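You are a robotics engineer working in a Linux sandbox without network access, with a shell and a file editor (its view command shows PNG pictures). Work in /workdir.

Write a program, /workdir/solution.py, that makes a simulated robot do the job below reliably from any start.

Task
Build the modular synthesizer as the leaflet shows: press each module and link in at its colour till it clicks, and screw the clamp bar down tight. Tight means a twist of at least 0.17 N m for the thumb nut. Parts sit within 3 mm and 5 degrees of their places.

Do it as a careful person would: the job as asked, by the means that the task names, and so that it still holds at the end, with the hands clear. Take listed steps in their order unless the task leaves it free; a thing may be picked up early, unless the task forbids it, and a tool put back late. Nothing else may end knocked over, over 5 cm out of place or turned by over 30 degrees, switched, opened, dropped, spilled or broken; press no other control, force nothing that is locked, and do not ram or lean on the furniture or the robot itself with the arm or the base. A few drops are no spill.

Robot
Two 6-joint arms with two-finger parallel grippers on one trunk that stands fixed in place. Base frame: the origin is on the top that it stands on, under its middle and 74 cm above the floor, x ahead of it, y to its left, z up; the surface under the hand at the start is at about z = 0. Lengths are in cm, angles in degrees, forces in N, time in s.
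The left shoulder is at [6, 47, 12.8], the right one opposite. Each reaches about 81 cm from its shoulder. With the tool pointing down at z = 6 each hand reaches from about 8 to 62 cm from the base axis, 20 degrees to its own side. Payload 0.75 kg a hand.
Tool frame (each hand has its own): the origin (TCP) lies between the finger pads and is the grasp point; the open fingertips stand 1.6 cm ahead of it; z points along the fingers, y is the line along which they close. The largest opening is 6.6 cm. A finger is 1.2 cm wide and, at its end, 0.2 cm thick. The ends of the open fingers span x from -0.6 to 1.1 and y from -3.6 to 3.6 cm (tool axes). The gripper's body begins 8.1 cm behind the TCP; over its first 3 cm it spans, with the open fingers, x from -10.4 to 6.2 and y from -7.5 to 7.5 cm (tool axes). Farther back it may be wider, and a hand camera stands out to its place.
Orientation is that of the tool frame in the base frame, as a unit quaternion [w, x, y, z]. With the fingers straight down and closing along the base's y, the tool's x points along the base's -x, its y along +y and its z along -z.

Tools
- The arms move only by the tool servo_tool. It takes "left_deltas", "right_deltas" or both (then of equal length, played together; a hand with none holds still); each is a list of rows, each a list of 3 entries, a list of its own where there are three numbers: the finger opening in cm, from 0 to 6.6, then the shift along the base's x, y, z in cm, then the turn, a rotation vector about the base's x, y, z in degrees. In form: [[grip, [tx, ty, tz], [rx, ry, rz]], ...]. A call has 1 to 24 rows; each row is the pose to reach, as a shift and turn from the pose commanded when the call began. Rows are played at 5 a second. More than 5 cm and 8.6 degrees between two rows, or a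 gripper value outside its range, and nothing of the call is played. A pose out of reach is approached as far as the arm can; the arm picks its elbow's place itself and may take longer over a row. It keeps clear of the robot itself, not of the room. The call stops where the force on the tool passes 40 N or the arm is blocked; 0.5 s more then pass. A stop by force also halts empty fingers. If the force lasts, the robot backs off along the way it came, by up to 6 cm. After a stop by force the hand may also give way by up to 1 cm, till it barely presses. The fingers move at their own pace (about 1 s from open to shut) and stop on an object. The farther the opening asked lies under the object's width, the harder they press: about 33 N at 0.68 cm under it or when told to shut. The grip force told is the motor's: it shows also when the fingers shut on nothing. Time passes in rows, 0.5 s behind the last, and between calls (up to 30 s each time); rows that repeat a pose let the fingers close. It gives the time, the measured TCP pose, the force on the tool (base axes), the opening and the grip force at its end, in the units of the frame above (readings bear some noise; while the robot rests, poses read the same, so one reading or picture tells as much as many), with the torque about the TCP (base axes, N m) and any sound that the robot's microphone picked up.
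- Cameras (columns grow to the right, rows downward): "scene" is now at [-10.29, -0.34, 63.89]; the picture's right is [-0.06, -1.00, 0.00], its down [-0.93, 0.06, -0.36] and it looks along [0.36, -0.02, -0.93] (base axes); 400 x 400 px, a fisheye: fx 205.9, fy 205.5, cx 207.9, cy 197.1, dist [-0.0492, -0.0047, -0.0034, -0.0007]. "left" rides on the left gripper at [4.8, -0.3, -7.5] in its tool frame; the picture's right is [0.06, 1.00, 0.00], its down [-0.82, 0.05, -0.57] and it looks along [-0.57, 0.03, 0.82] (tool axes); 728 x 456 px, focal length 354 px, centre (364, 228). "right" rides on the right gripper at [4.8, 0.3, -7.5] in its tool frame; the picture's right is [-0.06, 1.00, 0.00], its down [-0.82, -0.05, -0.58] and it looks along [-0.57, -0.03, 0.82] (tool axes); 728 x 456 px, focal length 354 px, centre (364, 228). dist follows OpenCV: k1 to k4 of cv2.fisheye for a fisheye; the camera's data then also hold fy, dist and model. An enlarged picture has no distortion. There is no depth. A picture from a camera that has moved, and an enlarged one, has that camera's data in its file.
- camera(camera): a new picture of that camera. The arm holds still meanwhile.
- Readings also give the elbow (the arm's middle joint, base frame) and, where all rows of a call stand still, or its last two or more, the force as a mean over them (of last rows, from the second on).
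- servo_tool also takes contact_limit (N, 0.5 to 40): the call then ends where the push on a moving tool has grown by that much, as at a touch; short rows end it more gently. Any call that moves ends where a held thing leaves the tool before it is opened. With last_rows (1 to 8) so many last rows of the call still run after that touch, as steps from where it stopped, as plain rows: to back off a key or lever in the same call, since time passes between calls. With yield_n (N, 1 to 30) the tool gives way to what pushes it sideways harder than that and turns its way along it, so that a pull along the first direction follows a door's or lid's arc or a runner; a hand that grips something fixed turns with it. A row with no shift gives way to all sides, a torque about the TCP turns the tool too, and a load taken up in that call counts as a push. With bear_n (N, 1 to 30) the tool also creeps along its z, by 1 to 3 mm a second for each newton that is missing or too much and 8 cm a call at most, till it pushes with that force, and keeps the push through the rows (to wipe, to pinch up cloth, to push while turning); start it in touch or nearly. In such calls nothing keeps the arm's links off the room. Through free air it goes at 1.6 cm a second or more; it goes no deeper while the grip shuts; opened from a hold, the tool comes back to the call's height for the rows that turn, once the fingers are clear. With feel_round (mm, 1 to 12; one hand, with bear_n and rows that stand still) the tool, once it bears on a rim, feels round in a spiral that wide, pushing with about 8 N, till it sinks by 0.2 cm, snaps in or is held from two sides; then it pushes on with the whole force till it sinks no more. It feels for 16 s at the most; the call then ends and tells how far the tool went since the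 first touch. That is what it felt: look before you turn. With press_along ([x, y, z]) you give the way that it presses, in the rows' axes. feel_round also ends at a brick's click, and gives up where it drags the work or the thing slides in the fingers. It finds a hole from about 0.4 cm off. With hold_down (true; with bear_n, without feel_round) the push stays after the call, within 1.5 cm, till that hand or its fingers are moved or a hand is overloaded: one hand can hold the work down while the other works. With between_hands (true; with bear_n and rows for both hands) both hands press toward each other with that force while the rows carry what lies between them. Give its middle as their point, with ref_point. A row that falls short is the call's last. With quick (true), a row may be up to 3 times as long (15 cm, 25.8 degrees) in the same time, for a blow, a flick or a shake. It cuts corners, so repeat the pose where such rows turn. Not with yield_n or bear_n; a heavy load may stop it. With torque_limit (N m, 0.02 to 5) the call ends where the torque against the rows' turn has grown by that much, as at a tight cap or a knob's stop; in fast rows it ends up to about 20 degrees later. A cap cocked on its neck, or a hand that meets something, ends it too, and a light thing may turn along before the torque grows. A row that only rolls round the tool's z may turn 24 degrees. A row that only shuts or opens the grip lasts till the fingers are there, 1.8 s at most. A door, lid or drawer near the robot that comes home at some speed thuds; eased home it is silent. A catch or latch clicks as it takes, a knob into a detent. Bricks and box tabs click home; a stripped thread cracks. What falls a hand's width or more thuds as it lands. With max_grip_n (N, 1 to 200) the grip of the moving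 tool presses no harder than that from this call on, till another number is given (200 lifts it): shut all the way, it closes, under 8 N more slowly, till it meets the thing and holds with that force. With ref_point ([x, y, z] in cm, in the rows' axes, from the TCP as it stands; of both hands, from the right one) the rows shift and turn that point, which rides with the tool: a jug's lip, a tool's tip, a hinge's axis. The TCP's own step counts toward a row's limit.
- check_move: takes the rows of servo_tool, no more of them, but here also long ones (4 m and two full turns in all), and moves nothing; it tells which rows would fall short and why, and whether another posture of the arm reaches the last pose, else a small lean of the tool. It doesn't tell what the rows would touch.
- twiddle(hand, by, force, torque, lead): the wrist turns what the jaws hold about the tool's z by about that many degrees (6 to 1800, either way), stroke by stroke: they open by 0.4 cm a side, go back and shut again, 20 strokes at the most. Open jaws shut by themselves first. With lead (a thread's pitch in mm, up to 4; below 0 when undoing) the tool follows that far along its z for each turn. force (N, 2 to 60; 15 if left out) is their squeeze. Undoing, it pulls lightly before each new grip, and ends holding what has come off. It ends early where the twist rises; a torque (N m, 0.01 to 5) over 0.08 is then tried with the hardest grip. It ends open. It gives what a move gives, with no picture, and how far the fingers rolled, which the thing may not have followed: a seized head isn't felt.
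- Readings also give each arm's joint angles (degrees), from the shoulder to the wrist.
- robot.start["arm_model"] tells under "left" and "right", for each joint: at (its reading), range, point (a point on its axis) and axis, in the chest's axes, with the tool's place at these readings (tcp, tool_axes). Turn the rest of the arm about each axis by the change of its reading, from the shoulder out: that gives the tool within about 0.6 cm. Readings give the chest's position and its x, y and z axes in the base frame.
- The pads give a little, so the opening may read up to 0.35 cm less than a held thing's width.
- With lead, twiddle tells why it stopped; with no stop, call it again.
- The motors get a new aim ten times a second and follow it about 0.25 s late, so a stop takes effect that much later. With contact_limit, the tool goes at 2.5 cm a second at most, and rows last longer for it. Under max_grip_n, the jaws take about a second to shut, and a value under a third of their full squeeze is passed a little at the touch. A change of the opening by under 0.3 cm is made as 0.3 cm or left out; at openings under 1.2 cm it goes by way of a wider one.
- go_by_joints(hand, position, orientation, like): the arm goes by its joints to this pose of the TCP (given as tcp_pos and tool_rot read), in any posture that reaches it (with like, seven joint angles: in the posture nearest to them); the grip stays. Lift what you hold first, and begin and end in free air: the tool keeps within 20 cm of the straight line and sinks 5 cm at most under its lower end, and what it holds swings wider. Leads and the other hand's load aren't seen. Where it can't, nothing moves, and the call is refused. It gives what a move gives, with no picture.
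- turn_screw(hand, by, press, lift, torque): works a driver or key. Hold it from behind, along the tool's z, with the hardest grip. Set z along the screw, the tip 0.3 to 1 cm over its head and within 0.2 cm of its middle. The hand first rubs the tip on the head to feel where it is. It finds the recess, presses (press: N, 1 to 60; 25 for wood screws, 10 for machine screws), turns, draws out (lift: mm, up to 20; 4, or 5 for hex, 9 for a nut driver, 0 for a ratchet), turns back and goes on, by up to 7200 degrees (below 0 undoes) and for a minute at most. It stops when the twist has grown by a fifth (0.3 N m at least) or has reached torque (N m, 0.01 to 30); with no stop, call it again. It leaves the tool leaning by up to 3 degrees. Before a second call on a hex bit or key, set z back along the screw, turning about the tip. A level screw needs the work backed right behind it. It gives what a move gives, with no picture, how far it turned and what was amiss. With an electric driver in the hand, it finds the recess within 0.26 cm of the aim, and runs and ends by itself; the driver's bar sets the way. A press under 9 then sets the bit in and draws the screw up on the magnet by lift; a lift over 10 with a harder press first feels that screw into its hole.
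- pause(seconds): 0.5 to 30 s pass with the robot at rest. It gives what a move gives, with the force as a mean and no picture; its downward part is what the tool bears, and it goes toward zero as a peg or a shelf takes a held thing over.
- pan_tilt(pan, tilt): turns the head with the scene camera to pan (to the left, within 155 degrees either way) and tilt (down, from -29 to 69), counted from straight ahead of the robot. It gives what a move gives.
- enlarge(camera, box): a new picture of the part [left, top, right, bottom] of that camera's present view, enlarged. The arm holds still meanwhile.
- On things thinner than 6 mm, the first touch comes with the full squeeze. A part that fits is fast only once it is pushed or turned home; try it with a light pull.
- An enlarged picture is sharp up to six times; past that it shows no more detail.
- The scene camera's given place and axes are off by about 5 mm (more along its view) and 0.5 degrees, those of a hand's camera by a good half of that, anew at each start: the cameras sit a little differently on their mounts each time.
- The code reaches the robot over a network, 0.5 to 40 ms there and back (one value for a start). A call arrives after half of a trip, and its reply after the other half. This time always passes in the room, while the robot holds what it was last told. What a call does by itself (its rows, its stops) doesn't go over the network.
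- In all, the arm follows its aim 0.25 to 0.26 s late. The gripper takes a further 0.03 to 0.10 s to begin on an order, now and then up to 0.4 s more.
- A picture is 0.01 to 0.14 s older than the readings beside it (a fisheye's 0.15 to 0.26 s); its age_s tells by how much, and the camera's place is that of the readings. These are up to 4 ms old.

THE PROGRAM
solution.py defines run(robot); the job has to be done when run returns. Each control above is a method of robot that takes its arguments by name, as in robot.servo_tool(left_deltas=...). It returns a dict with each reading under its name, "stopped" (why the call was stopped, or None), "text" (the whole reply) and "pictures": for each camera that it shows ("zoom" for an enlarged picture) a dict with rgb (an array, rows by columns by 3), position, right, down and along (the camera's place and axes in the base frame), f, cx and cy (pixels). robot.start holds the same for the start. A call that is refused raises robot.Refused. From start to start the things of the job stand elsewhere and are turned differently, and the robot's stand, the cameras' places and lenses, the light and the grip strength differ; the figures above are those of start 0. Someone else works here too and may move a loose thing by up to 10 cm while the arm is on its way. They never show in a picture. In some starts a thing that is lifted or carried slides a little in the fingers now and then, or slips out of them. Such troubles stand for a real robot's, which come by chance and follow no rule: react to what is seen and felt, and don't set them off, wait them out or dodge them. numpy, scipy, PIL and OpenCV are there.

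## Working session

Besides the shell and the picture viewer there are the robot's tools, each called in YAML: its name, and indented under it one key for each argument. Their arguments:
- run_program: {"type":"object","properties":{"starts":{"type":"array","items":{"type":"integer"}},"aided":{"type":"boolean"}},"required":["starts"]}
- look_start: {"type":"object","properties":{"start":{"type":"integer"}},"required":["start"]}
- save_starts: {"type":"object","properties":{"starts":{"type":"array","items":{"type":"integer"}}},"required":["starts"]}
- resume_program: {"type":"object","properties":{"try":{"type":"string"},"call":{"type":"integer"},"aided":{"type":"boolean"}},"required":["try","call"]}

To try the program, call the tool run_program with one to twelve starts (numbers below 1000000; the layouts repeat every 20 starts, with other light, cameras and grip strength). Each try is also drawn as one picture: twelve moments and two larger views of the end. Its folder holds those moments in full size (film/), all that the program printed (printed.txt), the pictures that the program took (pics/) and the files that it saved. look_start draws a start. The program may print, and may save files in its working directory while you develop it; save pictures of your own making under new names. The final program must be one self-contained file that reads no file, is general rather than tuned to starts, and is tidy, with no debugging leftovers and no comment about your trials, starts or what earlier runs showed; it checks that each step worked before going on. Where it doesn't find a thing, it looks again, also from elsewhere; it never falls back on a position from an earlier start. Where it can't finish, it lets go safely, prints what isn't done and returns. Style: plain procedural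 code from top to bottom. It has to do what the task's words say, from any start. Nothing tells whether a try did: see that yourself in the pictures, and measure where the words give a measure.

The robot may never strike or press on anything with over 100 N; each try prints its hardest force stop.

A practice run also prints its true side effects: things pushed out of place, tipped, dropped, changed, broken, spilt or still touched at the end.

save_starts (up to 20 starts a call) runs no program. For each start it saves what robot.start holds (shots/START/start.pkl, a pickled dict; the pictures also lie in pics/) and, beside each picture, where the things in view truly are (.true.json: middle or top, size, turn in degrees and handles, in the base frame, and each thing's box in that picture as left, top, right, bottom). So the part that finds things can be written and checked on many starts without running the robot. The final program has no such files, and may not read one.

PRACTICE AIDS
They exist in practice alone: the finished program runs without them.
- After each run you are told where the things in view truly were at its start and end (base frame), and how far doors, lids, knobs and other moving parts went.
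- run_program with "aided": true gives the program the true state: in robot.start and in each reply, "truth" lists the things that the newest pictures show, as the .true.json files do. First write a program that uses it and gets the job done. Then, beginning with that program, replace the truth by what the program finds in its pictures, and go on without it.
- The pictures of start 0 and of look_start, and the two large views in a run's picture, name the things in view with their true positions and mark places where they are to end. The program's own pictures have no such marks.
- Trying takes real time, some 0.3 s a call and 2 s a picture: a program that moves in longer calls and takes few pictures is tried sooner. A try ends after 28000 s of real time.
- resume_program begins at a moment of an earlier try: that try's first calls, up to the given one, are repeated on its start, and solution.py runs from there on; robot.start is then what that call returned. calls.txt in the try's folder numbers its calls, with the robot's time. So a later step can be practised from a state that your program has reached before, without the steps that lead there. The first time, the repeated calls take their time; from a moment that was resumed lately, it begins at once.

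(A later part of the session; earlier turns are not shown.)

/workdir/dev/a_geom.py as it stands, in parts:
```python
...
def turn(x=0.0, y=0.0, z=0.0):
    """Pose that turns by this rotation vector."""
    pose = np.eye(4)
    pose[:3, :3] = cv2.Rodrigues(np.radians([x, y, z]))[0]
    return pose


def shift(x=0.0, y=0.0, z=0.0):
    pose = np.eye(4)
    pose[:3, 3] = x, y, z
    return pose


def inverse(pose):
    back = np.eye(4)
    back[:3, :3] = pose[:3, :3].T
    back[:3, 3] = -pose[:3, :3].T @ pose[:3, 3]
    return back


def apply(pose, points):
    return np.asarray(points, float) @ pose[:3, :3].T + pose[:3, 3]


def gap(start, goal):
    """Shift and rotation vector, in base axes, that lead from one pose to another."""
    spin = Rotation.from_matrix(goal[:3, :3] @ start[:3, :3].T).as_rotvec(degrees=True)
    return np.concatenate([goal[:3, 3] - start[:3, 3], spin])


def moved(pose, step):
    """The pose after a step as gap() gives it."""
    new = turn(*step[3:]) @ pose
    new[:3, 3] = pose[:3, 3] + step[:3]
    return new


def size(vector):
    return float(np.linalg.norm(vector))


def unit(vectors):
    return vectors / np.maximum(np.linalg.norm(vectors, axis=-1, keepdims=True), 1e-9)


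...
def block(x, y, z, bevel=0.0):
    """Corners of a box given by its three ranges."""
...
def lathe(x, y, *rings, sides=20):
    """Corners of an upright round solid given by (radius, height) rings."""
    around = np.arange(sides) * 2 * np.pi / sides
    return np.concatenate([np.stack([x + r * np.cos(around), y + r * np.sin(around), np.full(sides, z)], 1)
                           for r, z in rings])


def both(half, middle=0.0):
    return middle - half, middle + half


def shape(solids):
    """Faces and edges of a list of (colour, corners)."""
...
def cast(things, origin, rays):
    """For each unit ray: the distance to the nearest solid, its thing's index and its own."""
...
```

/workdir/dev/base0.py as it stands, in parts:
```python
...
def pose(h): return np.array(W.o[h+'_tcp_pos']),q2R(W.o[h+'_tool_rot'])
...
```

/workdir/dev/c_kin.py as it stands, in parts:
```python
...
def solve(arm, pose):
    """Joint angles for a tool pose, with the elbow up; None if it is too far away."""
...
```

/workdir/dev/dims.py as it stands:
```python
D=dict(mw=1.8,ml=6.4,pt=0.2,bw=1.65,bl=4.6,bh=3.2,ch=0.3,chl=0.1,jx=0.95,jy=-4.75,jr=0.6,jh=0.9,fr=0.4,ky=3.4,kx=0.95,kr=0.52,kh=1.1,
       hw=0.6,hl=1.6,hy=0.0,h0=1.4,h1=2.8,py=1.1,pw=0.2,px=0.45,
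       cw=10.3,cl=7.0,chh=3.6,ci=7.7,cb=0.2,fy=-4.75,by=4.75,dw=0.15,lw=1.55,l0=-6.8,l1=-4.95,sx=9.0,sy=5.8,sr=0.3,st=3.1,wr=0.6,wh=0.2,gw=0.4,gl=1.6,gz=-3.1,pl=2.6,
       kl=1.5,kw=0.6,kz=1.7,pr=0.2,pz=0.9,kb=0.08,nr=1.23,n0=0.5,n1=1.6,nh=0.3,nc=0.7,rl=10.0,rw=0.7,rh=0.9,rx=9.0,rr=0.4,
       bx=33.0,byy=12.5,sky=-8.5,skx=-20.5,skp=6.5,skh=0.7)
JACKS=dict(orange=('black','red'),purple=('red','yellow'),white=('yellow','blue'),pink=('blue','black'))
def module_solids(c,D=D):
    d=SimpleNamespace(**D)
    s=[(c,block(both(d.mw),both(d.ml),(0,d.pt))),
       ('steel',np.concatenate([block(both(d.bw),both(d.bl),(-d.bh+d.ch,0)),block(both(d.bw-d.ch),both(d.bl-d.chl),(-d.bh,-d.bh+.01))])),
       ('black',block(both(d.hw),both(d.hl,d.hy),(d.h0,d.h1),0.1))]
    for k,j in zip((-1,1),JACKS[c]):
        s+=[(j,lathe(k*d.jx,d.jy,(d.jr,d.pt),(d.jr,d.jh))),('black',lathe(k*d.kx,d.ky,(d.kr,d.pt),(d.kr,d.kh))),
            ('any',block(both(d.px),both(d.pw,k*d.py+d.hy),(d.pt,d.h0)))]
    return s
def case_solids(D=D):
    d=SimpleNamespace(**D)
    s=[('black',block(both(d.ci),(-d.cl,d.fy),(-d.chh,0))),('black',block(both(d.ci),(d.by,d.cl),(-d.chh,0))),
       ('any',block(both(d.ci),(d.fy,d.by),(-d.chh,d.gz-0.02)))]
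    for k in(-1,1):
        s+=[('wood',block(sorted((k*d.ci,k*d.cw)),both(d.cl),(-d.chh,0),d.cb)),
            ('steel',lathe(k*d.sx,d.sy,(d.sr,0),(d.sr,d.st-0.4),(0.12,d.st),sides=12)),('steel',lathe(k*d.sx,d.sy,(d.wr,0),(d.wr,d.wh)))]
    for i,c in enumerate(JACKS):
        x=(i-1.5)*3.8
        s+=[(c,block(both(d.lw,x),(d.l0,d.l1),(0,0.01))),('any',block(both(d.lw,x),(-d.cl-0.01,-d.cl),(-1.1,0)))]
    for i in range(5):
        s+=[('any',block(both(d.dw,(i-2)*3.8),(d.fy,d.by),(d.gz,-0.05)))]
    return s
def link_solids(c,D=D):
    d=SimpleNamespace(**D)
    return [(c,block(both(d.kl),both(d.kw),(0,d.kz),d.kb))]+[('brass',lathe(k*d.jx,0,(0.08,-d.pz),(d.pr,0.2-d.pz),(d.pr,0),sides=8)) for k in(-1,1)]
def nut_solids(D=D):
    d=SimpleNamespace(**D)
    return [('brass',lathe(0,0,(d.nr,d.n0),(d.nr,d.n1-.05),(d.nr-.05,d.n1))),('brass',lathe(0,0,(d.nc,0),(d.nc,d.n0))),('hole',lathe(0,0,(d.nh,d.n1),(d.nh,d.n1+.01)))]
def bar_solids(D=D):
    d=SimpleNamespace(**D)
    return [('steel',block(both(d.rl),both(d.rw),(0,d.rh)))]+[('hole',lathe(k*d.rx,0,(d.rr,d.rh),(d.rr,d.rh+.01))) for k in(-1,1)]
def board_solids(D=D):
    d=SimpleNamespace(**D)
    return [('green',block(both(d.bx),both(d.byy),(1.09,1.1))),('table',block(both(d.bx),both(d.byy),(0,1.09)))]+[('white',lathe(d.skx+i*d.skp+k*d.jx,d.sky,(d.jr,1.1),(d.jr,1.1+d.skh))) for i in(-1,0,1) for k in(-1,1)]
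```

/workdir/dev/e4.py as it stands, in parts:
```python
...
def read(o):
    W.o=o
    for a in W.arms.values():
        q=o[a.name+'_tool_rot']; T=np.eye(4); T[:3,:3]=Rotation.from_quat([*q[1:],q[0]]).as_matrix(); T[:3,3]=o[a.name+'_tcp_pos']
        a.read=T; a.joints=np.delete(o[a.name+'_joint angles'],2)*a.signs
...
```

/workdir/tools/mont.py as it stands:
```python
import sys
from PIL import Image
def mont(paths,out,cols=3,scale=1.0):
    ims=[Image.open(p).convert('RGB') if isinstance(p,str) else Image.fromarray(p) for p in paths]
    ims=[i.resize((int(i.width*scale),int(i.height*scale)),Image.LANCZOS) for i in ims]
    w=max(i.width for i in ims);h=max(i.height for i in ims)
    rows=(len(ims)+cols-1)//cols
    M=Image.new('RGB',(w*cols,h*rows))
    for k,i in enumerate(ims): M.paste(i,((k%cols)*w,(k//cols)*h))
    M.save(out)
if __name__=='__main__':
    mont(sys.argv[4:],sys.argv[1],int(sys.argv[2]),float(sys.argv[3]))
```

```bash
cd /workdir; cat > dev/b_see.py <<'EOF'
# ---------------------------------------------------------------- pictures

# colour: hue, its tolerance, least and most saturation, least and most brightness
COLOURS = {
    "green": (138, 22, 0.12, 0.5, 18, 150), "table": (35, 9, 0.18, 0.52, 70, 300),
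    "wood": (20, 12, 0.22, 0.75, 18, 170), "black": (0, 180, -1, 0.16, -50, 75),
    "white": (0, 180, -1, 0.15, 105, 300), "steel": (0, 180, -1, 0.15, 75, 300),
    "orange": (25, 7, 0.62, 2, 60, 300), "purple": (272, 16, 0.25, 2, 30, 300),
    "pink": (333, 12, 0.25, 0.7, 60, 300), "red": (357, 10, 0.55, 2, 50, 300),
    "yellow": (46, 7, 0.58, 2, 100, 300), "blue": (218, 14, 0.38, 2, 40, 300),
    "brass": (40, 10, 0.58, 2, 45, 300), "hole": (0, 180, -1, 2, -50, 70),
}
LAYERS = {name: index for index, name in enumerate([*COLOURS, "any", "hidden"])}
BOARD_TINT = np.array([0.73, 1.0, 0.81])


def within(values, low, high, soft):
    return np.clip((np.minimum(values - low, high - values) + soft) / soft, 0, 1)


def develop(picture, body, mount, tint):
    """A view: the picture with its camera and, for each pixel, how like each colour it is."""
    rgb = cv2.GaussianBlur(picture["rgb"].astype(np.float32), (0, 0), 0.7)
    hue, full, bright = cv2.split(cv2.cvtColor(rgb / tint.astype(np.float32), cv2.COLOR_RGB2HSV))
    full = full * bright / (bright + 8)
    layers = np.zeros((len(LAYERS),) + hue.shape, np.float32)
    for name, (middle, spread, *limits) in COLOURS.items():
        layers[LAYERS[name]] = (within((hue - middle + 180) % 360 - 180, -spread, spread, 7)
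                                * within(full, *limits[:2], 0.08) * within(bright, *limits[2:], 25))
    return SimpleNamespace(rgb=rgb, layers=layers, f=picture["f"], body=body, mount=mount, riders=[],
                           centre=np.array([picture["cx"], picture["cy"]]) - 0.5)


def colour_cast(rgb):
    """A camera's colour cast, told by the green board; None if little of it shows."""
    hue, full, bright = cv2.split(cv2.cvtColor(cv2.blur(rgb, (5, 5)).astype(np.float32), cv2.COLOR_RGB2HSV))
    green = rgb[(np.abs(hue - 140) < 30) & (full > 0.14) & (full < 0.42) & (bright > 55)].astype(float)
    if len(green) < 8000:
        return None
    return np.median(green / green[:, 1:2], axis=0) / BOARD_TINT


def camera_of(view):
    return view.body.pose @ view.mount


def to_pixels(view, points):
    seen = apply(inverse(camera_of(view)), points)
    return seen[..., :2] / np.maximum(seen[..., 2:], 0.1) * view.f + view.centre


def to_rays(view, pixels):
    flat = (np.atleast_2d(pixels) - view.centre) / view.f
    return unit(np.column_stack([flat, np.ones(len(flat))])) @ camera_of(view)[:3, :3].T


def rim(view, thing, spacing):
    """Evenly spaced points on the outlines of a thing's solids, hidden ones included."""
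    form, camera = thing.shape, camera_of(view)
    eye = apply(inverse(thing.pose), camera[:3, 3])
    ends = form.corners[form.ends]
    facing = np.einsum("eij,ej->ei", form.normals, eye - ends[:, 0]) > 0
    edges = np.flatnonzero(facing[:, 0] != facing[:, 1])
    start, way = ends[edges, 0], ends[edges, 1] - ends[edges, 0]
    lengths = np.linalg.norm(way, axis=1) * view.f / np.linalg.norm(start + way / 2 - eye, axis=1)
    marks = np.arange(spacing / 2, lengths.sum(), spacing)
    on = np.searchsorted(lengths.cumsum(), marks)
    part = (lengths.cumsum()[on] - marks) / lengths[on]
    local, solid = start[on] + way[on] * part[:, None], form.owner[edges[on]]
    points = apply(thing.pose, local)
    pixels = to_pixels(view, points)
    along = unit(to_pixels(view, apply(thing.pose, local + 0.01 * unit(way[on]))) - pixels)
    normal = np.column_stack([along[:, 1], -along[:, 0]])
    inward = to_pixels(view, apply(thing.pose, form.middles[solid])) - pixels
    normal *= -np.sign((inward * normal).sum(1))[:, None]
    keep = ((pixels > 4) & (pixels < np.array(view.rgb.shape[1::-1]) - 5)).all(1)
    keep &= (points - camera[:3, 3]) @ camera[:3, 2] > 1.0
    return [column[keep] for column in (solid, local, points, pixels, normal, edges[on], part)]


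def outline(view, things, wanted, spacing=5.0):
    """Points on the visible outlines of the wanted things, with the colours due on either side."""
    things = list(wanted) + [t for t in things if not any(t is w for w in wanted)]
    things += [SimpleNamespace(shape=form, pose=view.body.pose @ place) for form, place in view.riders]
    rims = [rim(view, thing, spacing) for thing in wanted]
    owner = np.repeat(np.arange(len(wanted)), [len(columns[0]) for columns in rims])
    solid, local, points, pixels, normal, edge, part = (np.concatenate(column) for column in zip(*rims))
    sides = np.concatenate([pixels + k * normal for k in (-0.5, -2.0, 1.0, 2.5)])
    _, hit_thing, hit_solid = cast(things, camera_of(view)[:3, 3], to_rays(view, sides))
    table = np.array([LAYERS[name] for thing in things for name in thing.shape.colours] + [LAYERS["any"]])
    first = np.cumsum([0] + [len(thing.shape.colours) for thing in things])
    colour = table[np.where(hit_thing < 0, -1, first[hit_thing] + hit_solid)].reshape(4, -1)
    keep = (hit_thing[:len(owner)] == owner) & (hit_solid[:len(owner)] == solid) & (colour[0] != colour[2])
    keep &= (colour[0] == colour[1]) & (colour[2] == colour[3]) & (colour != LAYERS["hidden"]).all(0)
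    return SimpleNamespace(owner=owner[keep], local=local[keep], points=points[keep], pixels=pixels[keep],
                           normal=normal[keep], inner=colour[0][keep], outer=colour[2][keep], edge=edge[keep], part=part[keep])


def evidence(view, edge, pixels, depth):
    """How well the colours change as due across these places (any leading axes, then one per outline point)."""
    height, width = view.rgb.shape[:2]
    flat, like = view.layers.reshape(-1), []
    for side in (-depth, depth):
        x, y = np.moveaxis(np.rint(pixels + side * edge.normal).astype(np.int32), -1, 0)
        at = np.clip(y, 0, height - 1) * width + np.clip(x, 0, width - 1)
        like.append([flat[at + layer * height * width] for layer in (edge.inner, edge.outer)])
    return (np.maximum(like[0][0] - like[1][0], 0) + np.maximum(like[1][1] - like[0][1], 0)) / 2


def edge_candidates(view, edge, reach):
    """Along each outline point's normal: where the picture has edges, and how good they are."""
    steps = np.arange(-reach - 2, reach + 3)
    places = edge.pixels + steps[:, None, None] * edge.normal
    along = np.column_stack([edge.normal[:, 1], -edge.normal[:, 0]])
    profile = sum(cv2.remap(view.rgb, (places + k * along).astype(np.float32), None, cv2.INTER_LINEAR,
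                            borderMode=cv2.BORDER_REPLICATE) for k in (-1.2, 0, 1.2)) / 3
    slope = np.linalg.norm(profile[2:] - profile[:-2], axis=2)
    before, here, after = slope[:-2], slope[1:-1], slope[2:]
    offset = steps[2:-2, None] + np.clip(0.5 * (after - before) / np.maximum(2 * here - before - after, 1e-6), -0.5, 0.5)
    strength = np.clip((here - 5) / 20, 0, 1) * ((here >= before) & (here > after))
    return offset, strength * (0.04 + evidence(view, edge, places[2:-2], 2.5))


def fit(views, things, wanted, free, reaches=(10, 5, 3)):
    """Move the free bodies, given as (body, spread of its six pose values), till the outlines meet the pictures.

    Each wanted thing is told how many of its outline points were in sight and what share of them matched.
    """
    priors = [body.pose.copy() for body, _ in free]
    stiff = np.concatenate([1 / np.asarray(spread, float) ** 2 for _, spread in free])
    for reach in reaches:
        edges = [(view, outline(view, things, wanted)) for view in views]
        edges = [(view, edge, *edge_candidates(view, edge, reach)) for view, edge in edges if len(edge.owner)]
        for width in np.geomspace(reach * 0.8, max(reach / 4, 1.0), 4):
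            matrix = np.diag(stiff)
            pull = stiff * np.concatenate([gap(body.pose, prior) for (body, _), prior in zip(free, priors)])
            counts = np.zeros((2, len(wanted)))
            for view, edge, offset, quality in edges:
                poses = np.array([thing.pose for thing in wanted])[edge.owner]
                points = np.einsum("nij,nj->ni", poses[:, :3, :3], edge.local) + poses[:, :3, 3]
                miss = offset - ((to_pixels(view, points) - edge.pixels) * edge.normal).sum(1)
                weights = quality / (1 + (miss / width) ** 2) ** 2
                best = weights.argmax(0), np.arange(len(points))
                miss, weight = miss[best], weights[best]
                camera = camera_of(view)
                seen = apply(inverse(camera), points)
                across = np.column_stack([edge.normal, -(edge.normal * seen[:, :2]).sum(1) / seen[:, 2]])
                across = across * (view.f / seen[:, 2:]) @ camera[:3, :3].T
                rows = []
                for body, _ in free:
                    sign = np.array([thing is body for thing in wanted])[edge.owner] * 1.0 - (view.body is body)
                    lever = np.cross(points - body.pose[:3, 3], across) * np.pi / 180
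                    rows.append(np.column_stack([across, lever]) * sign[:, None])
                rows = np.column_stack(rows)
                matrix += rows.T @ (rows * weight[:, None]) / width ** 2
                pull += rows.T @ (weight * miss) / width ** 2
                counts += [np.bincount(edge.owner, w, len(wanted)) for w in (None, weight > 0.1)]
            for (body, _), step in zip(free, np.linalg.solve(matrix, pull).reshape(-1, 6)):
                body.pose = moved(body.pose, step)
    for thing, (count, good) in zip(wanted, counts.T):
        thing.sighted, thing.match = int(count), good / max(count, 1)
    return np.linalg.inv(matrix)


def rate(view, edge, changes, depth=3.0, most=240):
    """The mean evidence for an outline after each of these changes of pose (base frame)."""
    pick = np.unique(np.linspace(0, len(edge.owner) - 1, most).astype(int))
    edge = SimpleNamespace(**{name: column[pick] for name, column in vars(edge).items()})
    changes = (inverse(camera_of(view)) @ changes).astype(np.float32)
    seen = np.swapaxes(changes[:, :3, :3] @ edge.points.T.astype(np.float32) + changes[:, :3, 3:], 1, 2)
    pixels = seen[..., :2] / np.maximum(seen[..., 2:], 0.1) * view.f + view.centre
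    return evidence(view, edge, pixels, depth).mean(1)


def swivel(view, things, wanted, span, step=0.6):
    """Turn the view's body about the camera to where the outlines agree best with the picture."""
    edge, camera = outline(view, things, wanted), camera_of(view)
    if len(edge.owner) < 20:
        return
    nod = np.arange(-span, span + 0.01, step)
    spins = np.array(list(itertools.product(nod, nod, np.arange(-span, span + 0.01, 3 * step))))
    changes = np.tile(np.eye(4), (len(spins), 1, 1))
    changes[:, :3, :3] = Rotation.from_rotvec(spins, degrees=True).as_matrix()
    changes = camera @ changes @ inverse(camera)
    view.body.pose = inverse(changes[rate(view, edge, changes, 4.0).argmax()]) @ view.body.pose

EOF
cat > tools/vis.py <<'EOF'
import pickle,sys,json,time,copy,glob
sys.path.insert(0,'/workdir/tools')
from mont import mont
for f in ('a_geom','dims','b_see','c_kin'): exec(open(f'/workdir/dev/{f}.py').read())
np.set_printoptions(precision=2,suppress=True,linewidth=160)
def cam_pose(p):
    T=np.eye(4); R=np.stack([p['right'],p['down'],p['along']],1); u,_,v=np.linalg.svd(R); T[:3,:3]=u@v; T[:3,3]=p['position']; return T
def read_pose(o,h):
    q=o[h+'_tool_rot']; T=np.eye(4); T[:3,:3]=Rotation.from_quat([*q[1:],q[0]]).as_matrix(); T[:3,3]=o[h+'_tcp_pos']; return T
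def mkview(p,body=None,mount=np.eye(4),tint=np.ones(3)):
    return develop(p,body or SimpleNamespace(pose=cam_pose(p)),mount,tint)
def draw(view,things,wanted=None,scale=1,spacing=4):
    o=outline(view,things,wanted or things,spacing)
    im=cv2.resize(view.rgb.clip(0,255).astype(np.uint8),None,fx=scale,fy=scale,interpolation=cv2.INTER_CUBIC)
    for u in o.pixels:
        x,y=np.round((u+.5)*scale-.5).astype(int); im[y,x]=(0,255,255); im[min(y+1,len(im)-1),x]=(0,255,255)
    return im
def thing(name,solids,pose): return SimpleNamespace(name=name,shape=shape(solids),pose=pose)
def finger(w,k,pad=0.0,colour='hidden',F=None):
    return [(colour,np.array([[x,k*(w/2+y),z] for x,y,z in [(-.35-pad,-pad,1.6+pad),(.85+pad,-pad,1.6+pad),(-.35-pad,.25+pad,1.6+pad),(.85+pad,.25+pad,1.6+pad),(-2.9-pad,.35-pad,-4.6),(3.1+pad,.35-pad,-4.6),(-2.9-pad,2.6+pad,-4.6),(3.1+pad,2.6+pad,-4.6),(-2.9,.4-pad,-6.6),(3.1+pad,.4-pad,-6.6),(-2.9,2.7+pad,-6.6),(3.1+pad,2.7+pad,-6.6)]]))]
def start1():
    Z=lambda c,yaw:shift(*c)@turn(z=yaw)
    def lie(c,yaw,side): return Z(c,yaw)@turn(y=side*90)@shift(z=0.2)
    def link(c,yaw,t): return Z(c,yaw)@turn(x=t)@shift(z=-0.4)
    T=[thing('board',board_solids(),Z((30.8,2.9,0),-90)),thing('case',case_solids(),Z((33.3,2.9,4.7),-90)),
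       thing('purple',module_solids('purple'),Z((34.3,19.9,4.3),-92)),thing('pink',module_solids('pink'),Z((34.3,-14.1,4.3),-93)),
       thing('orange',module_solids('orange'),lie((39.2,-27.7,2.9),-168,-1)),thing('white',module_solids('white'),lie((35.1,32.2,2.9),-96,-1)),
       thing('bar',bar_solids(),Z((20.8,-17.6,1.9),-90)),thing('nut1',nut_solids(),Z((14.3,-6.9,0),0)),thing('nut2',nut_solids(),Z((13.1,5.6,0),0)),
       thing('red',link_solids('red'),link((16.8,22.6,.9),-45,102)),thing('yellow',link_solids('yellow'),link((18.5,17,1.7),144-180,-90)),thing('blue',link_solids('blue'),link((30.7,25.5,1.7),107,90))]
    table=thing('table',[('table',block((-10,60),(-70,70),(-1,0)))],np.eye(4))
    return T,table
EOF
cat > /tmp/t.py <<'EOF'
exec(open('tools/vis.py').read())
T,table=start1()
L=pickle.load(open('runs/004_start1/log.pkl','rb'))
head=SimpleNamespace(pose=cam_pose(L[1]['pic']))
V=[mkview(l['pic'],head) for l in L[1:11]]
t=time.time();p0=head.pose.copy()
fit(V,T+[table],T,[(head,[.5]*3+[.5]*3)],(14,7,3)); print(time.time()-t,gap(p0,head.pose),[(t.name,t.sighted,round(t.match,2)) for t in T])
L2=pickle.load(open('runs/006_start1/log.pkl','rb'))
ims=[];groups=[]
for l in L[11:]+L2:
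    h=l['cam']
    if l['tag']!='z':
        R=read_pose(l['o'],h); body=SimpleNamespace(pose=R.copy(),read=R,hand=h); mount=inverse(R)@cam_pose(l['pic'])
    v=mkview(l['pic'],body,mount); v.riders=[(shape(finger(6.6,1,.35)+finger(6.6,-1,.35)),np.eye(4))]
    if l['tag']!='z':
        t=time.time(); swivel(v,T+[table],T,7); t1=time.time()-t
        fit([v],T+[table],T,[(body,[1]*3+[4]*3)],(14,10,5,3))
        n=sum(x.sighted for x in T); print(h,gap(R,body.pose),n,round(sum(x.sighted*x.match for x in T)/n,2),round(t1,2),round(time.time()-t,2))
        ims.append(draw(v,T+[table],T))
    V.append(v)
for v in V: v.layers=v.layers.astype(np.float16)
pickle.dump((T,table,V),open('/tmp/s1.pkl','wb'))
mont([ims[i] for i in (0,2,6,8,9,14)],'view/a.png',2,0.9)
EOF
python3 /tmp/t.py
```

```text
0.3147728443145752 [-1.34  1.17 -0.43 -0.72 -0.73 -0.57] [('board', 760, np.float64(0.5)), ('case', 1876, np.float64(0.33)), ('purple', 390, np.float64(0.57)), ('pink', 403, np.float64(0.07)), ('orange', 296, np.float64(0.2)), ('white', 266, np.float64(0.27)), ('bar', 364, np.float64(0.17)), ('nut1', 102, np.float64(0.25)), ('nut2', 0, np.float64(0.0)), ('red', 59, np.float64(0.37)), ('yellow', 64, np.float64(0.16)), ('blue', 113, np.float64(0.16))]
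right [-0.66  0.82 -0.27  0.3  -0.91  1.15] 490 0.47 0.14 0.22
right [0.22 0.04 0.27 2.05 2.27 1.77] 347 0.37 0.08 0.12
right [ 0.09  1.42 -0.9  -4.2   2.52 -0.03] 349 0.62 0.09 0.13
right [-0.12  0.86 -0.21  0.65  1.99  0.73] 358 0.49 0.08 0.12
right [-0.42  0.73  0.16  0.87  1.01  0.64] 635 0.52 0.17 0.3
right [-0.5   0.54 -0.59  2.53  0.98  0.98] 545 0.4 0.08 0.19
right [0.05 0.81 0.89 4.39 0.42 1.86] 589 0.4 0.08 0.17
right [-0.21  0.42 -0.23  2.46  1.05  1.82] 656 0.45 0.19 0.33
left [ 0.36  0.13 -0.97  0.93 -1.79 -2.28] 623 0.5 0.09 0.18
left [-0.06  0.06 -0.61  0.07 -2.64 -1.73] 449 0.53 0.09 0.16
left [ 0.35  0.74 -0.03 -1.25 -0.42 -2.56] 491 0.5 0.1 0.15
left [ 0.44  0.35 -0.3   2.1   1.21 -1.8 ] 531 0.43 0.09 0.15
right [-1.04  0.83 -0.15  0.84 -2.2   1.15] 383 0.51 0.09 0.15
right [-0.77  0.66 -0.69  2.33 -1.89  1.55] 728 0.42 0.11 0.19
right [ 0.12 -0.07  0.29  2.11 -2.72 -0.34] 837 0.37 0.11 0.22
right [ 0.16  0.08 -0.03  1.76  0.6   0.74] 389 0.36 0.12 0.17
right [-0.35  0.18  0.32  1.1   0.55  2.31] 335 0.4 0.1 0.14
right [ 1.09  0.02 -0.16  5.08  8.83 -0.1 ] 485 0.53 0.17 0.25
right [-1.04 -0.01 -0.24 -0.48  1.92  1.69] 566 0.47 0.18 0.31
right [-0.91  0.29  1.01  5.67 -2.87  2.1 ] 623 0.51 0.16 0.29
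right [-0.52  0.1  -0.17  1.12  2.71  2.86] 622 0.4 0.1 0.2
right [0.78 0.23 0.1  2.97 2.66 1.12] 638 0.4 0.15 0.23
right [ 0.62 -0.22 -0.01 -0.52 -1.3  -1.66] 782 0.38 0.19 0.49
left [-0.26  0.04 -0.53 -0.66 -2.67 -1.49] 478 0.49 0.11 0.18
left [ 0.24 -0.08 -0.41  0.62  1.23 -1.88] 490 0.5 0.12 0.19
left [ 0.23 -0.27 -0.21  2.   -0.75 -1.56] 660 0.44 0.14 0.24
left [ 0.31  0.07 -0.77  1.09 -1.85 -1.88] 581 0.49 0.12 0.2
left [ 0.57 -0.1  -0.74  2.44 -1.72 -1.81] 545 0.5 0.17 0.26
left [-0.96 -0.03 -0.17 -0.25 -4.07 -0.83] 445 0.36 0.12 0.18
```

View /workdir/view/a.png

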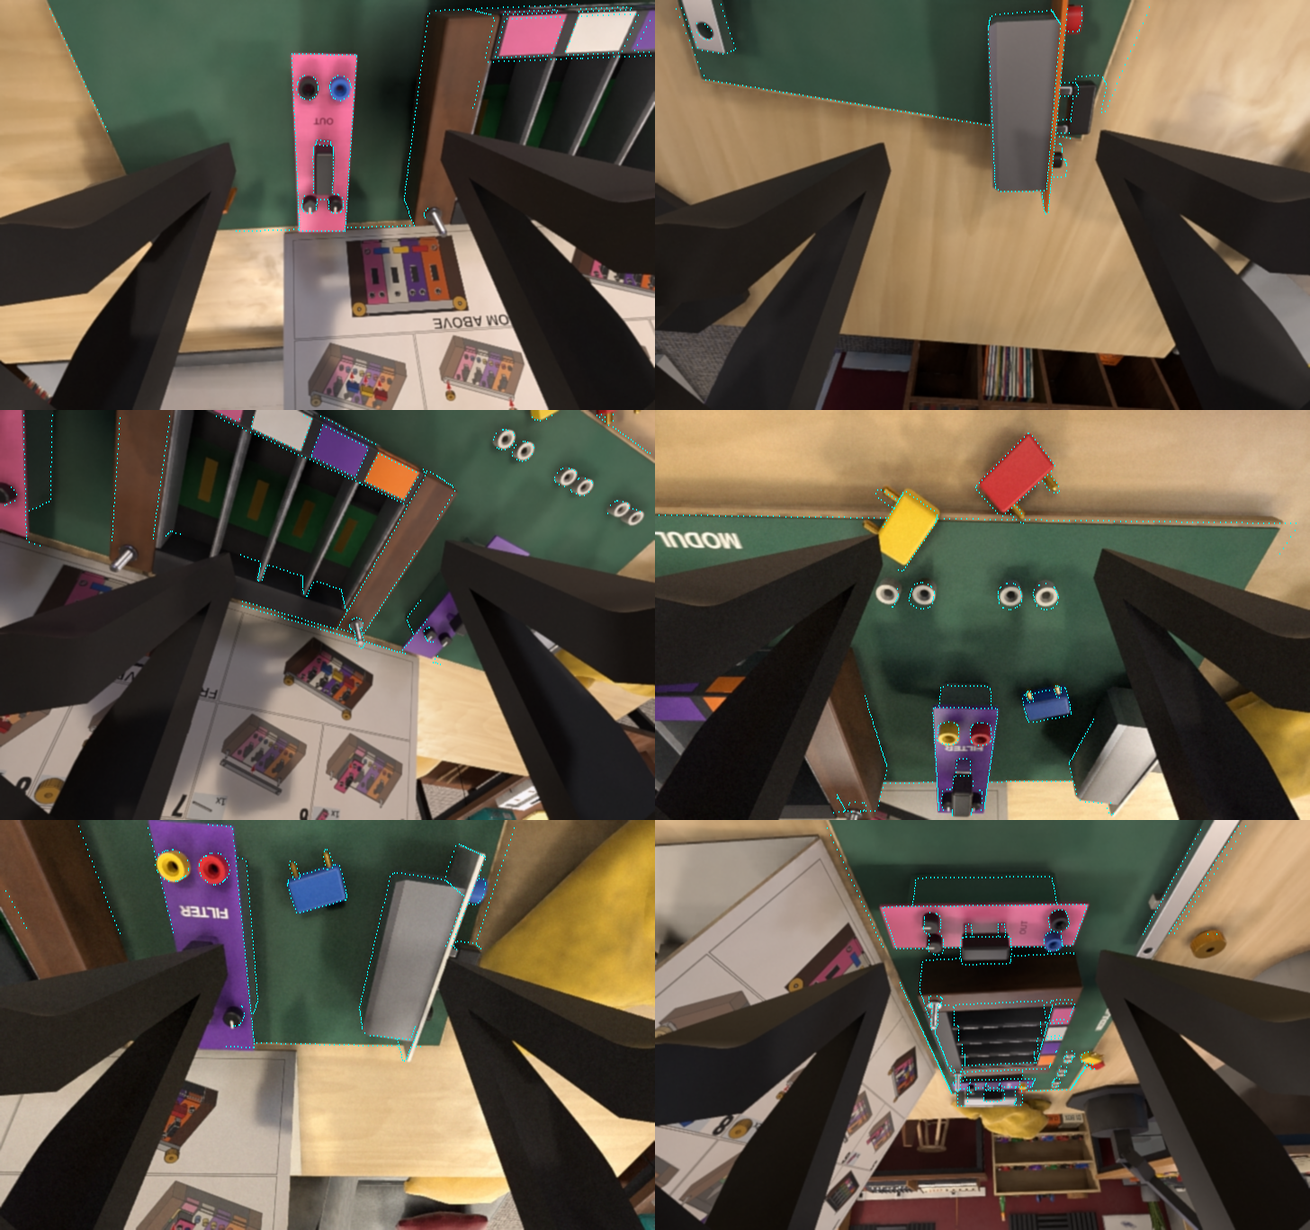

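```bash
cd /workdir; cat > tools/dimfit.py <<'EOF'
exec(open('/workdir/tools/vis.py').read())
def builder(name):
    if name in JACKS: return lambda D: module_solids(name,D)
    if name in('red','yellow','blue'): return lambda D: link_solids(name,D)
    return dict(board=board_solids,case=case_solids,bar=bar_solids,nut1=nut_solids,nut2=nut_solids)[name]
def dcorners(b,keys):
    c0=np.concatenate([c for _,c in b(D)]); out=[]
    for k in keys:
        E=dict(D);E[k]+=1e-4; out.append((np.concatenate([c for _,c in b(E)])-c0)/1e-4)
    return np.array(out)
def terms(view,things,t,reach,width,keys,dc):
    e=outline(view,things,[t],4)
    if len(e.owner)<25: return None
    off,q=edge_candidates(view,e,reach)
    w=q/(1+(off/width)**2)**2; b=w.argmax(0),np.arange(len(e.owner)); miss,w=off[b],w[b]
    cam=camera_of(view); seen=apply(inverse(cam),e.points)
    ac=np.column_stack([e.normal,-(e.normal*seen[:,:2]).sum(1)/seen[:,2]])*(view.f/seen[:,2:])@cam[:3,:3].T
    ends=t.shape.ends[e.edge]; dl=dc[:,ends[:,0]]*(1-e.part)[:,None]+dc[:,ends[:,1]]*e.part[:,None]
    Jd=np.einsum('knj,nj->nk',dl@t.pose[:3,:3].T,ac)
    Jf=((e.pixels-view.centre)*e.normal).sum(1)
    return e,ac,Jd,Jf,miss,w/width**2
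def pj(ac,pts,piv): return np.column_stack([ac,np.cross(pts-piv,ac)*np.pi/180])
EOF
cat > /tmp/t.py <<'EOF'
exec(open('tools/dimfit.py').read())
T,table,V=pickle.load(open('/tmp/s1.pkl','rb'))
for v in V: v.layers=v.layers.astype(np.float32)
fixed='mw ml cw cl kl rl bx byy jx fr gw gl pl gz dw skp'.split()
keys=[k for k in D if k not in fixed]; D0=dict(D)
inst=[]
for vi,v in enumerate(V):
    for t in T:
        if t.name=='board': continue
        e=outline(v,T+[table],[t]); 
        px=v.f/size(t.pose[:3,3]-camera_of(v)[:3,3])
        if len(e.owner)<(150 if t.name=='case' else 90 if t.name in JACKS else 40) or px<15: continue
        c=copy.copy(t); others=[x for x in T if x is not t]+[table]
        g=np.arange(-1.2,1.21,.1); cam=camera_of(v)
        ch=np.array([shift(*(cam[:3,0]*a+cam[:3,1]*b)) for a in g for b in g])
        c.pose=ch[rate(v,e,ch,4).argmax()]@c.pose
        fit([v],others,[c],[(c,[.7]*3+[3]*3)],(14,10,5))
        if c.match>.3: inst.append((v,c,others,c.pose.copy(),vi))
print(len(inst))
for it,(reach,width) in enumerate([(12,6)]*3+[(8,3)]*3+[(5,1.5)]*4):
    H=np.eye(len(keys))/.15**2; g=np.array([D0[k]-D[k] for k in keys])/.15**2; loc=[]
    dcs={t.name:dcorners(builder(t.name),keys) for t in T}
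    for v,c,others,p0,vi in inst:
        r=terms(v,others,c,reach,width,keys,dcs[c.name])
        if r is None: continue
        e,ac,Jd,Jf,miss,w=r; Jp=pj(ac,e.points,c.pose[:3,3]); S=1/np.array([1]*3+[4]*3)**2
        A=Jp.T@(Jp*w[:,None])+np.diag(S); B=Jp.T@(Jd*w[:,None]); a=Jp.T@(w*miss)+S*gap(c.pose,p0)
        H+=Jd.T@(Jd*w[:,None])-B.T@np.linalg.solve(A,B); g+=Jd.T@(w*miss)-B.T@np.linalg.solve(A,a); loc.append((c,A,B,a))
    d=np.linalg.solve(H,g)
    for k,x in zip(keys,d): D[k]+=x
    for c,A,B,a in loc: c.pose=moved(c.pose,np.linalg.solve(A,a-B@d))
    sh={t.name:shape(builder(t.name)(D)) for t in T}
    for t in T+[i[1] for i in inst]: t.shape=sh[t.name]
sd=np.sqrt(np.diag(np.linalg.inv(H)))
print(' '.join(f'{k}={D[k]:.2f}({s:.2f})' for k,s in zip(keys,sd)))
pickle.dump(D,open('/tmp/D.pkl','wb'))
ims=[]
for name,n in (('pink',2),('orange',2),('case',3),('nut1',1),('bar',1)):
    sel=sorted([i for i in inst if i[1].name==name],key=lambda i:-len(outline(i[0],i[2],[i[1]]).owner))[:n]
    ims+=[draw(i[0],i[2],[i[1]]) for i in sel]
mont(ims,'view/a.png',3,0.72)
EOF
python3 /tmp/t.py
```

```text
78
pt=0.28(0.01) bw=1.65(0.01) bl=4.81(0.01) bh=3.45(0.01) ch=0.36(0.03) chl=0.22(0.02) jy=-4.72(0.00) jr=0.59(0.00) jh=1.04(0.01) ky=3.41(0.01) kx=0.90(0.00) kr=0.53(0.00) kh=1.08(0.01) hw=0.59(0.00) hl=1.48(0.01) hy=-0.00(0.01) h0=1.20(0.01) h1=2.57(0.01) py=1.18(0.01) pw=0.21(0.01) px=0.46(0.02) chh=3.73(0.03) ci=7.53(0.01) cb=0.06(0.01) fy=-4.73(0.02) by=4.66(0.03) lw=1.55(0.00) l0=-6.91(0.02) l1=-4.91(0.01) sx=9.05(0.01) sy=5.80(0.01) sr=0.28(0.00) st=2.91(0.06) wr=0.54(0.01) wh=0.29(0.01) kw=0.61(0.00) kz=1.82(0.00) pr=0.20(0.00) pz=0.82(0.01) kb=0.14(0.00) nr=1.25(0.01) n0=0.52(0.02) n1=1.52(0.02) nh=0.32(0.01) nc=0.75(0.02) rw=0.70(0.01) rh=0.90(0.04) rx=9.01(0.02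) rr=0.40(0.01) sky=-8.50(0.15) skx=-20.50(0.15) skh=0.70(0.15)
```

View /workdir/view/a.png

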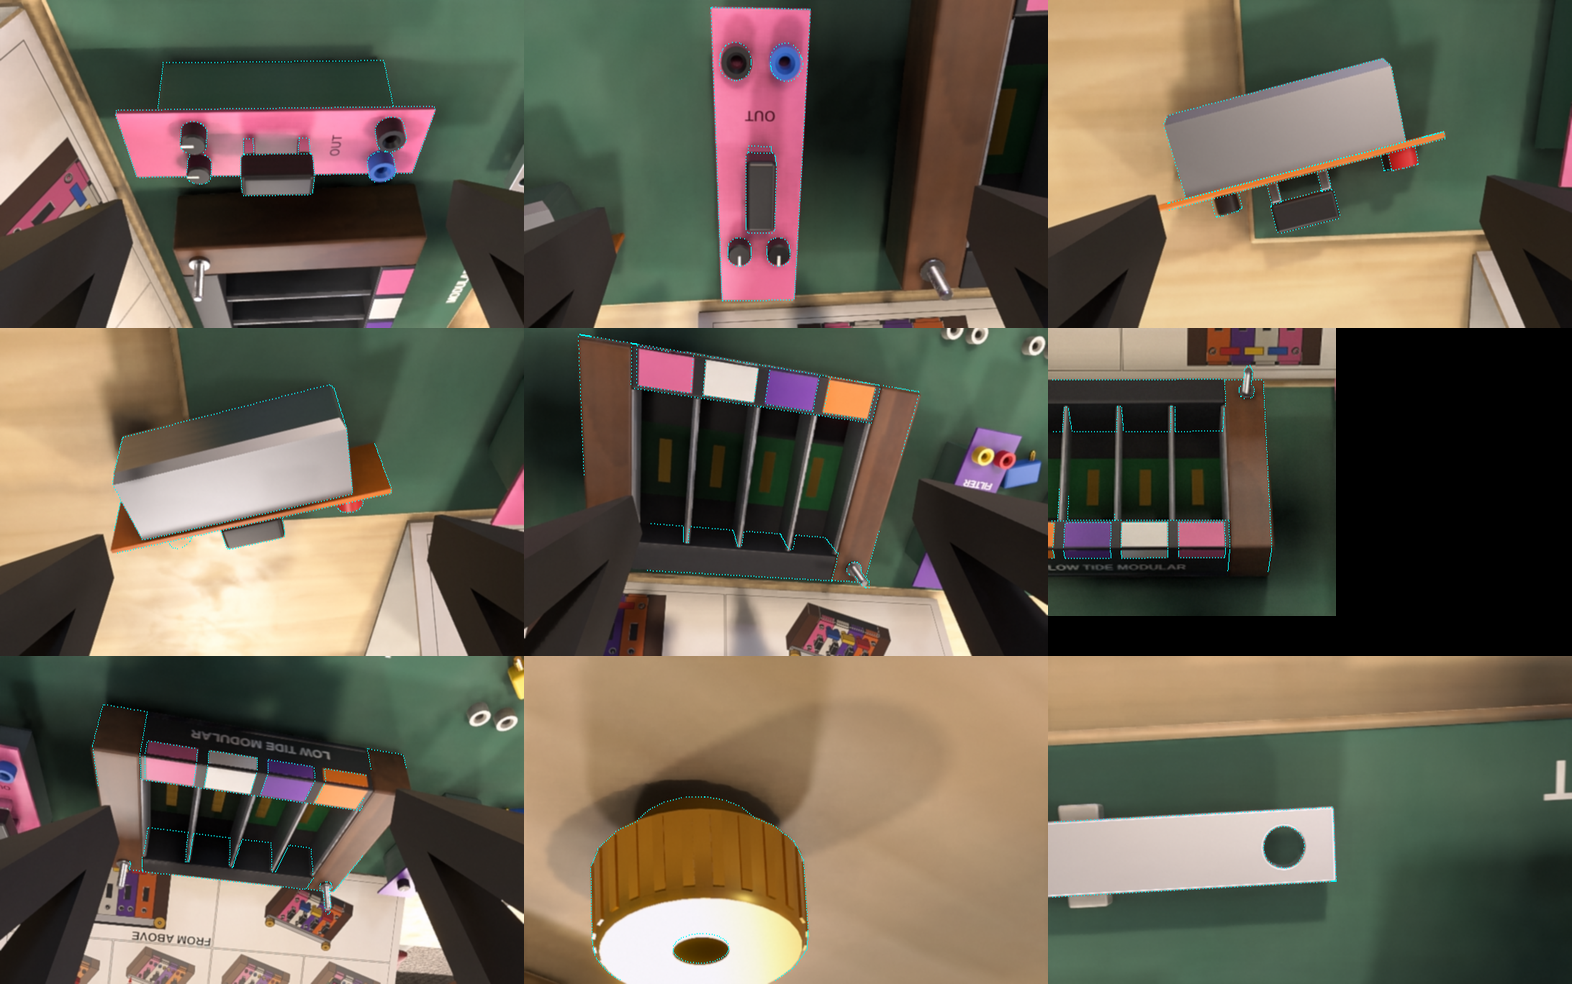

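```bash
cd /workdir; python3 - <<'EOF'
import re
s=open('dev/dims.py').read()
s=s.replace("JACKS=dict(orange=('black','red')","D.update(pt=.25,bl=4.8,bh=3.45,ch=.35,chl=.22,jy=-4.72,jh=1.03,kx=.9,kh=1.08,hl=1.5,h0=1.2,h1=2.57,py=1.18,chh=3.7,ci=7.55,cb=.08,fy=-4.85,by=4.85,l0=-6.91,l1=-4.91,st=3.0,wr=.55,wh=.27,kz=1.8,pz=.8,kb=.13,nr=1.25,n0=.52,n1=1.55,nh=.32,nc=.75,gz=-3.45,gl=1.5,gy=0.0,pl=2.4)\nJACKS=dict(orange=(None,'red')")
s=s.replace("s+=[(j,lathe(k*d.jx,d.jy,(d.jr,d.pt),(d.jr,d.jh))),('black'","s+=([(j,lathe(k*d.jx,d.jy,(d.jr,d.pt),(d.jr,d.jh)))] if j else [])+[('black'")
s=s.replace("('any',block(both(d.ci),(d.fy,d.by),(-d.chh,d.gz-0.02)))]","('black',block(both(d.ci),(d.fy,d.by),(-d.chh,d.gz-0.02))),('green',block(both(d.ci),both(d.pl,d.gy),(d.gz-0.02,d.gz)))]")
s=s.replace("('any',block(both(d.lw,x),(-d.cl-0.01,-d.cl),(-1.1,0)))]","(c,block(both(d.lw,x),(-d.cl-0.01,-d.cl),(d.f0,d.f1))),('brass',block(both(d.gw,x),both(d.gl,d.gy),(d.gz,d.gz+.01)))]")
s=s.replace("s+=[('any',block(both(d.dw","s+=[('hidden',block(both(d.dw")
s=s.replace("gy=0.0,","gy=0.0,f0=-1.1,f1=-0.3,")
open('dev/dims.py','w').write(s)
EOF
cat > /tmp/t.py <<'EOF'
exec(open('tools/dimfit.py').read())
_,table,V=pickle.load(open('/tmp/s1.pkl','rb'))
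T,_=start1()
for t in T:
    if t.name=='case': t.pose[2,3]=4.8
    if t.name in('pink','purple'): t.pose[2,3]=4.55
    if t.name in('orange','white'): t.pose=t.pose@shift(z=.24)
for v in V: v.layers=v.layers.astype(np.float32)
fixed='mw ml cw cl kl rl bx byy jx fr dw'.split()
keys=[k for k in D if k not in fixed]; D0=dict(D)
bodies=[]
for v in V:
    if not any(v.body is b for b in bodies): bodies.append(v.body)
L=pickle.load(open('runs/004_start1/log.pkl','rb')); bodies[0].read=cam_pose(L[1]['pic']); bodies[0].hand='scene'; bodies[0].pose=bodies[0].read.copy()
for b in bodies:
    vs=[v for v in V if v.body is b]; b.pose=b.read.copy()
    if b.hand!='scene': swivel(vs[0],T+[table],T,7)
    fit(vs if b.hand=='scene' else vs[:1],T+[table],T,[(b,[.5]*6 if b.hand=='scene' else [1]*3+[4]*3)],(14,14,10,5,3))
P0=[b.read.copy() for b in bodies]+[t.pose.copy() for t in T]
S=[[.5]*6 if b.hand=='scene' else [1]*3+[4]*3 for b in bodies]+[[.03,.03,.03,.02,.02,.02] if t.name in('board','case') else [.05,.05,.2,.1,.1,.5] if t.name in('bar','pink','purple','nut1','nut2') else [.2,.2,.2,5,5,2] for t in T]
S=1/np.concatenate(S)**2; nb=len(S); nk=len(keys); fs=np.zeros(3); hi=dict(scene=0,left=1,right=2); f0=[v.f for v in V]
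for it,(reach,width) in enumerate([(12,6)]*3+[(8,3)]*3+[(5,1.5)]*5):
    H=np.diag(np.r_[S,np.ones(nk)/.15**2,np.ones(3)/.02**2]); g=np.diag(H)*np.r_[np.concatenate([gap(b.pose,p) for b,p in zip(bodies+T,P0)]),[D0[k]-D[k] for k in keys],-fs]
    dcs={t.name:dcorners(builder(t.name),keys) for t in T}; res=[]
    for v in V:
        bi=[i for i,b in enumerate(bodies) if b is v.body][0]
        for ti,t in enumerate(T):
            r=terms(v,T+[table],t,reach,width,keys,dcs[t.name])
            if r is None: continue
            e,ac,Jd,Jf,miss,w=r; J=np.column_stack([-pj(ac,e.points,v.body.pose[:3,3]),pj(ac,e.points,t.pose[:3,3]),Jd,Jf])
            ix=np.r_[bi*6+np.arange(6),(len(bodies)+ti)*6+np.arange(6),nb+np.arange(nk),nb+nk+hi[v.body.hand]]
            H[np.ix_(ix,ix)]+=J.T@(J*w[:,None]); g[ix]+=J.T@(w*miss); res.append(miss[w*width**2>.1])
    d=np.linalg.solve(H,g)
    for b,x in zip(bodies+T,d[:nb].reshape(-1,6)): b.pose=moved(b.pose,x)
    for k,x in zip(keys,d[nb:]): D[k]+=x
    fs+=d[-3:]
    for v,f in zip(V,f0): v.f=f*(1+fs[hi[v.body.hand]])
    for t in T: t.shape=shape(builder(t.name)(D))
    r=np.concatenate(res)
print(len(r),r.std(),fs*100)
print(' '.join(f'{k}={D[k]:.2f}' for k in keys))
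for t,p in zip(T,P0[len(bodies):]): print(t.name,gap(p,t.pose))
for b in bodies[:12]: print(b.hand,gap(b.read,b.pose))
ims=[draw(V[i],T+[table],T) for i in (10,16,19,1)]
mont(ims,'view/a.png',2,0.9)
EOF
python3 /tmp/t.py
```

```text
26319 0.6483360237089234 [ 2.12  0.   -1.31]
pt=0.28 bw=1.62 bl=4.84 bh=3.49 ch=0.40 chl=0.23 jy=-4.73 jr=0.58 jh=1.06 ky=3.44 kx=0.91 kr=0.53 kh=1.08 hw=0.59 hl=1.50 hy=0.01 h0=1.18 h1=2.57 py=1.19 pw=0.21 px=0.47 chh=3.93 ci=7.65 cb=-0.05 fy=-4.98 by=4.87 lw=1.55 l0=-7.06 l1=-5.09 sx=9.11 sy=5.78 sr=0.29 st=2.77 wr=0.57 wh=0.38 gw=0.43 gl=1.55 gz=-3.56 pl=2.57 kw=0.62 kz=1.83 pr=0.19 pz=0.79 kb=0.14 nr=1.29 n0=0.45 n1=1.50 nh=0.32 nc=0.75 rw=0.71 rh=0.85 rx=9.02 rr=0.40 sky=-8.71 skx=-20.69 skp=6.57 skh=0.87 gy=0.08 f0=-1.45 f1=-0.40
board [ 0.06  0.01 -0.28  0.02  0.08 -0.03]
case [ 0.06  0.04  0.31 -0.02 -0.04  0.03]
purple [-0.03  0.2  -0.11  0.08 -0.25 -0.18]
pink [ 0.07 -0.17 -0.14 -0.03 -0.4   0.19]
orange [ 0.13 -0.3  -0.13  1.18 -4.53  0.2 ]
white [ 0.07  0.28 -0.05  3.82 -1.25  0.14]
bar [-0.12 -0.14 -0.25 -0.08 -0.02 -0.08]
nut1 [-0.17 -0.07 -0.26  0.01 -0.03 -0.1 ]
nut2 [-0.03 -0.01  0.06  0.   -0.    0.  ]
red [-0.17  0.25 -0.22 -1.86  0.93 -0.46]
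yellow [-0.27  0.06 -0.14 -0.26  0.18 -0.3 ]
blue [-0.02  0.19 -0.19 -0.22  0.01  0.12]
scene [-2.15  0.15  1.54  0.06 -0.5  -0.28]
right [-0.49  0.19 -0.24  2.51 -0.93  1.48]
right [-0.26 -0.13 -0.16  2.64 -2.16  1.16]
right [-0.47  0.4  -0.16  1.2  -0.73  1.02]
right [-0.61  0.32 -0.21  2.77 -1.69  1.43]
right [-0.63  0.37 -0.31  2.21 -0.14  0.96]
right [-0.74  0.5  -0.36  1.9   0.63  0.83]
right [-0.22  0.97  1.07  4.16 -0.91  2.18]
right [-0.38  0.56 -0.11  2.3   0.06  2.07]
left [ 0.23  0.25 -0.41  0.68 -0.39 -1.91]
left [ 0.21  0.31 -0.29  0.05 -0.89 -2.27]
left [ 0.31  0.76 -0.02  0.02 -0.23 -2.17]
```

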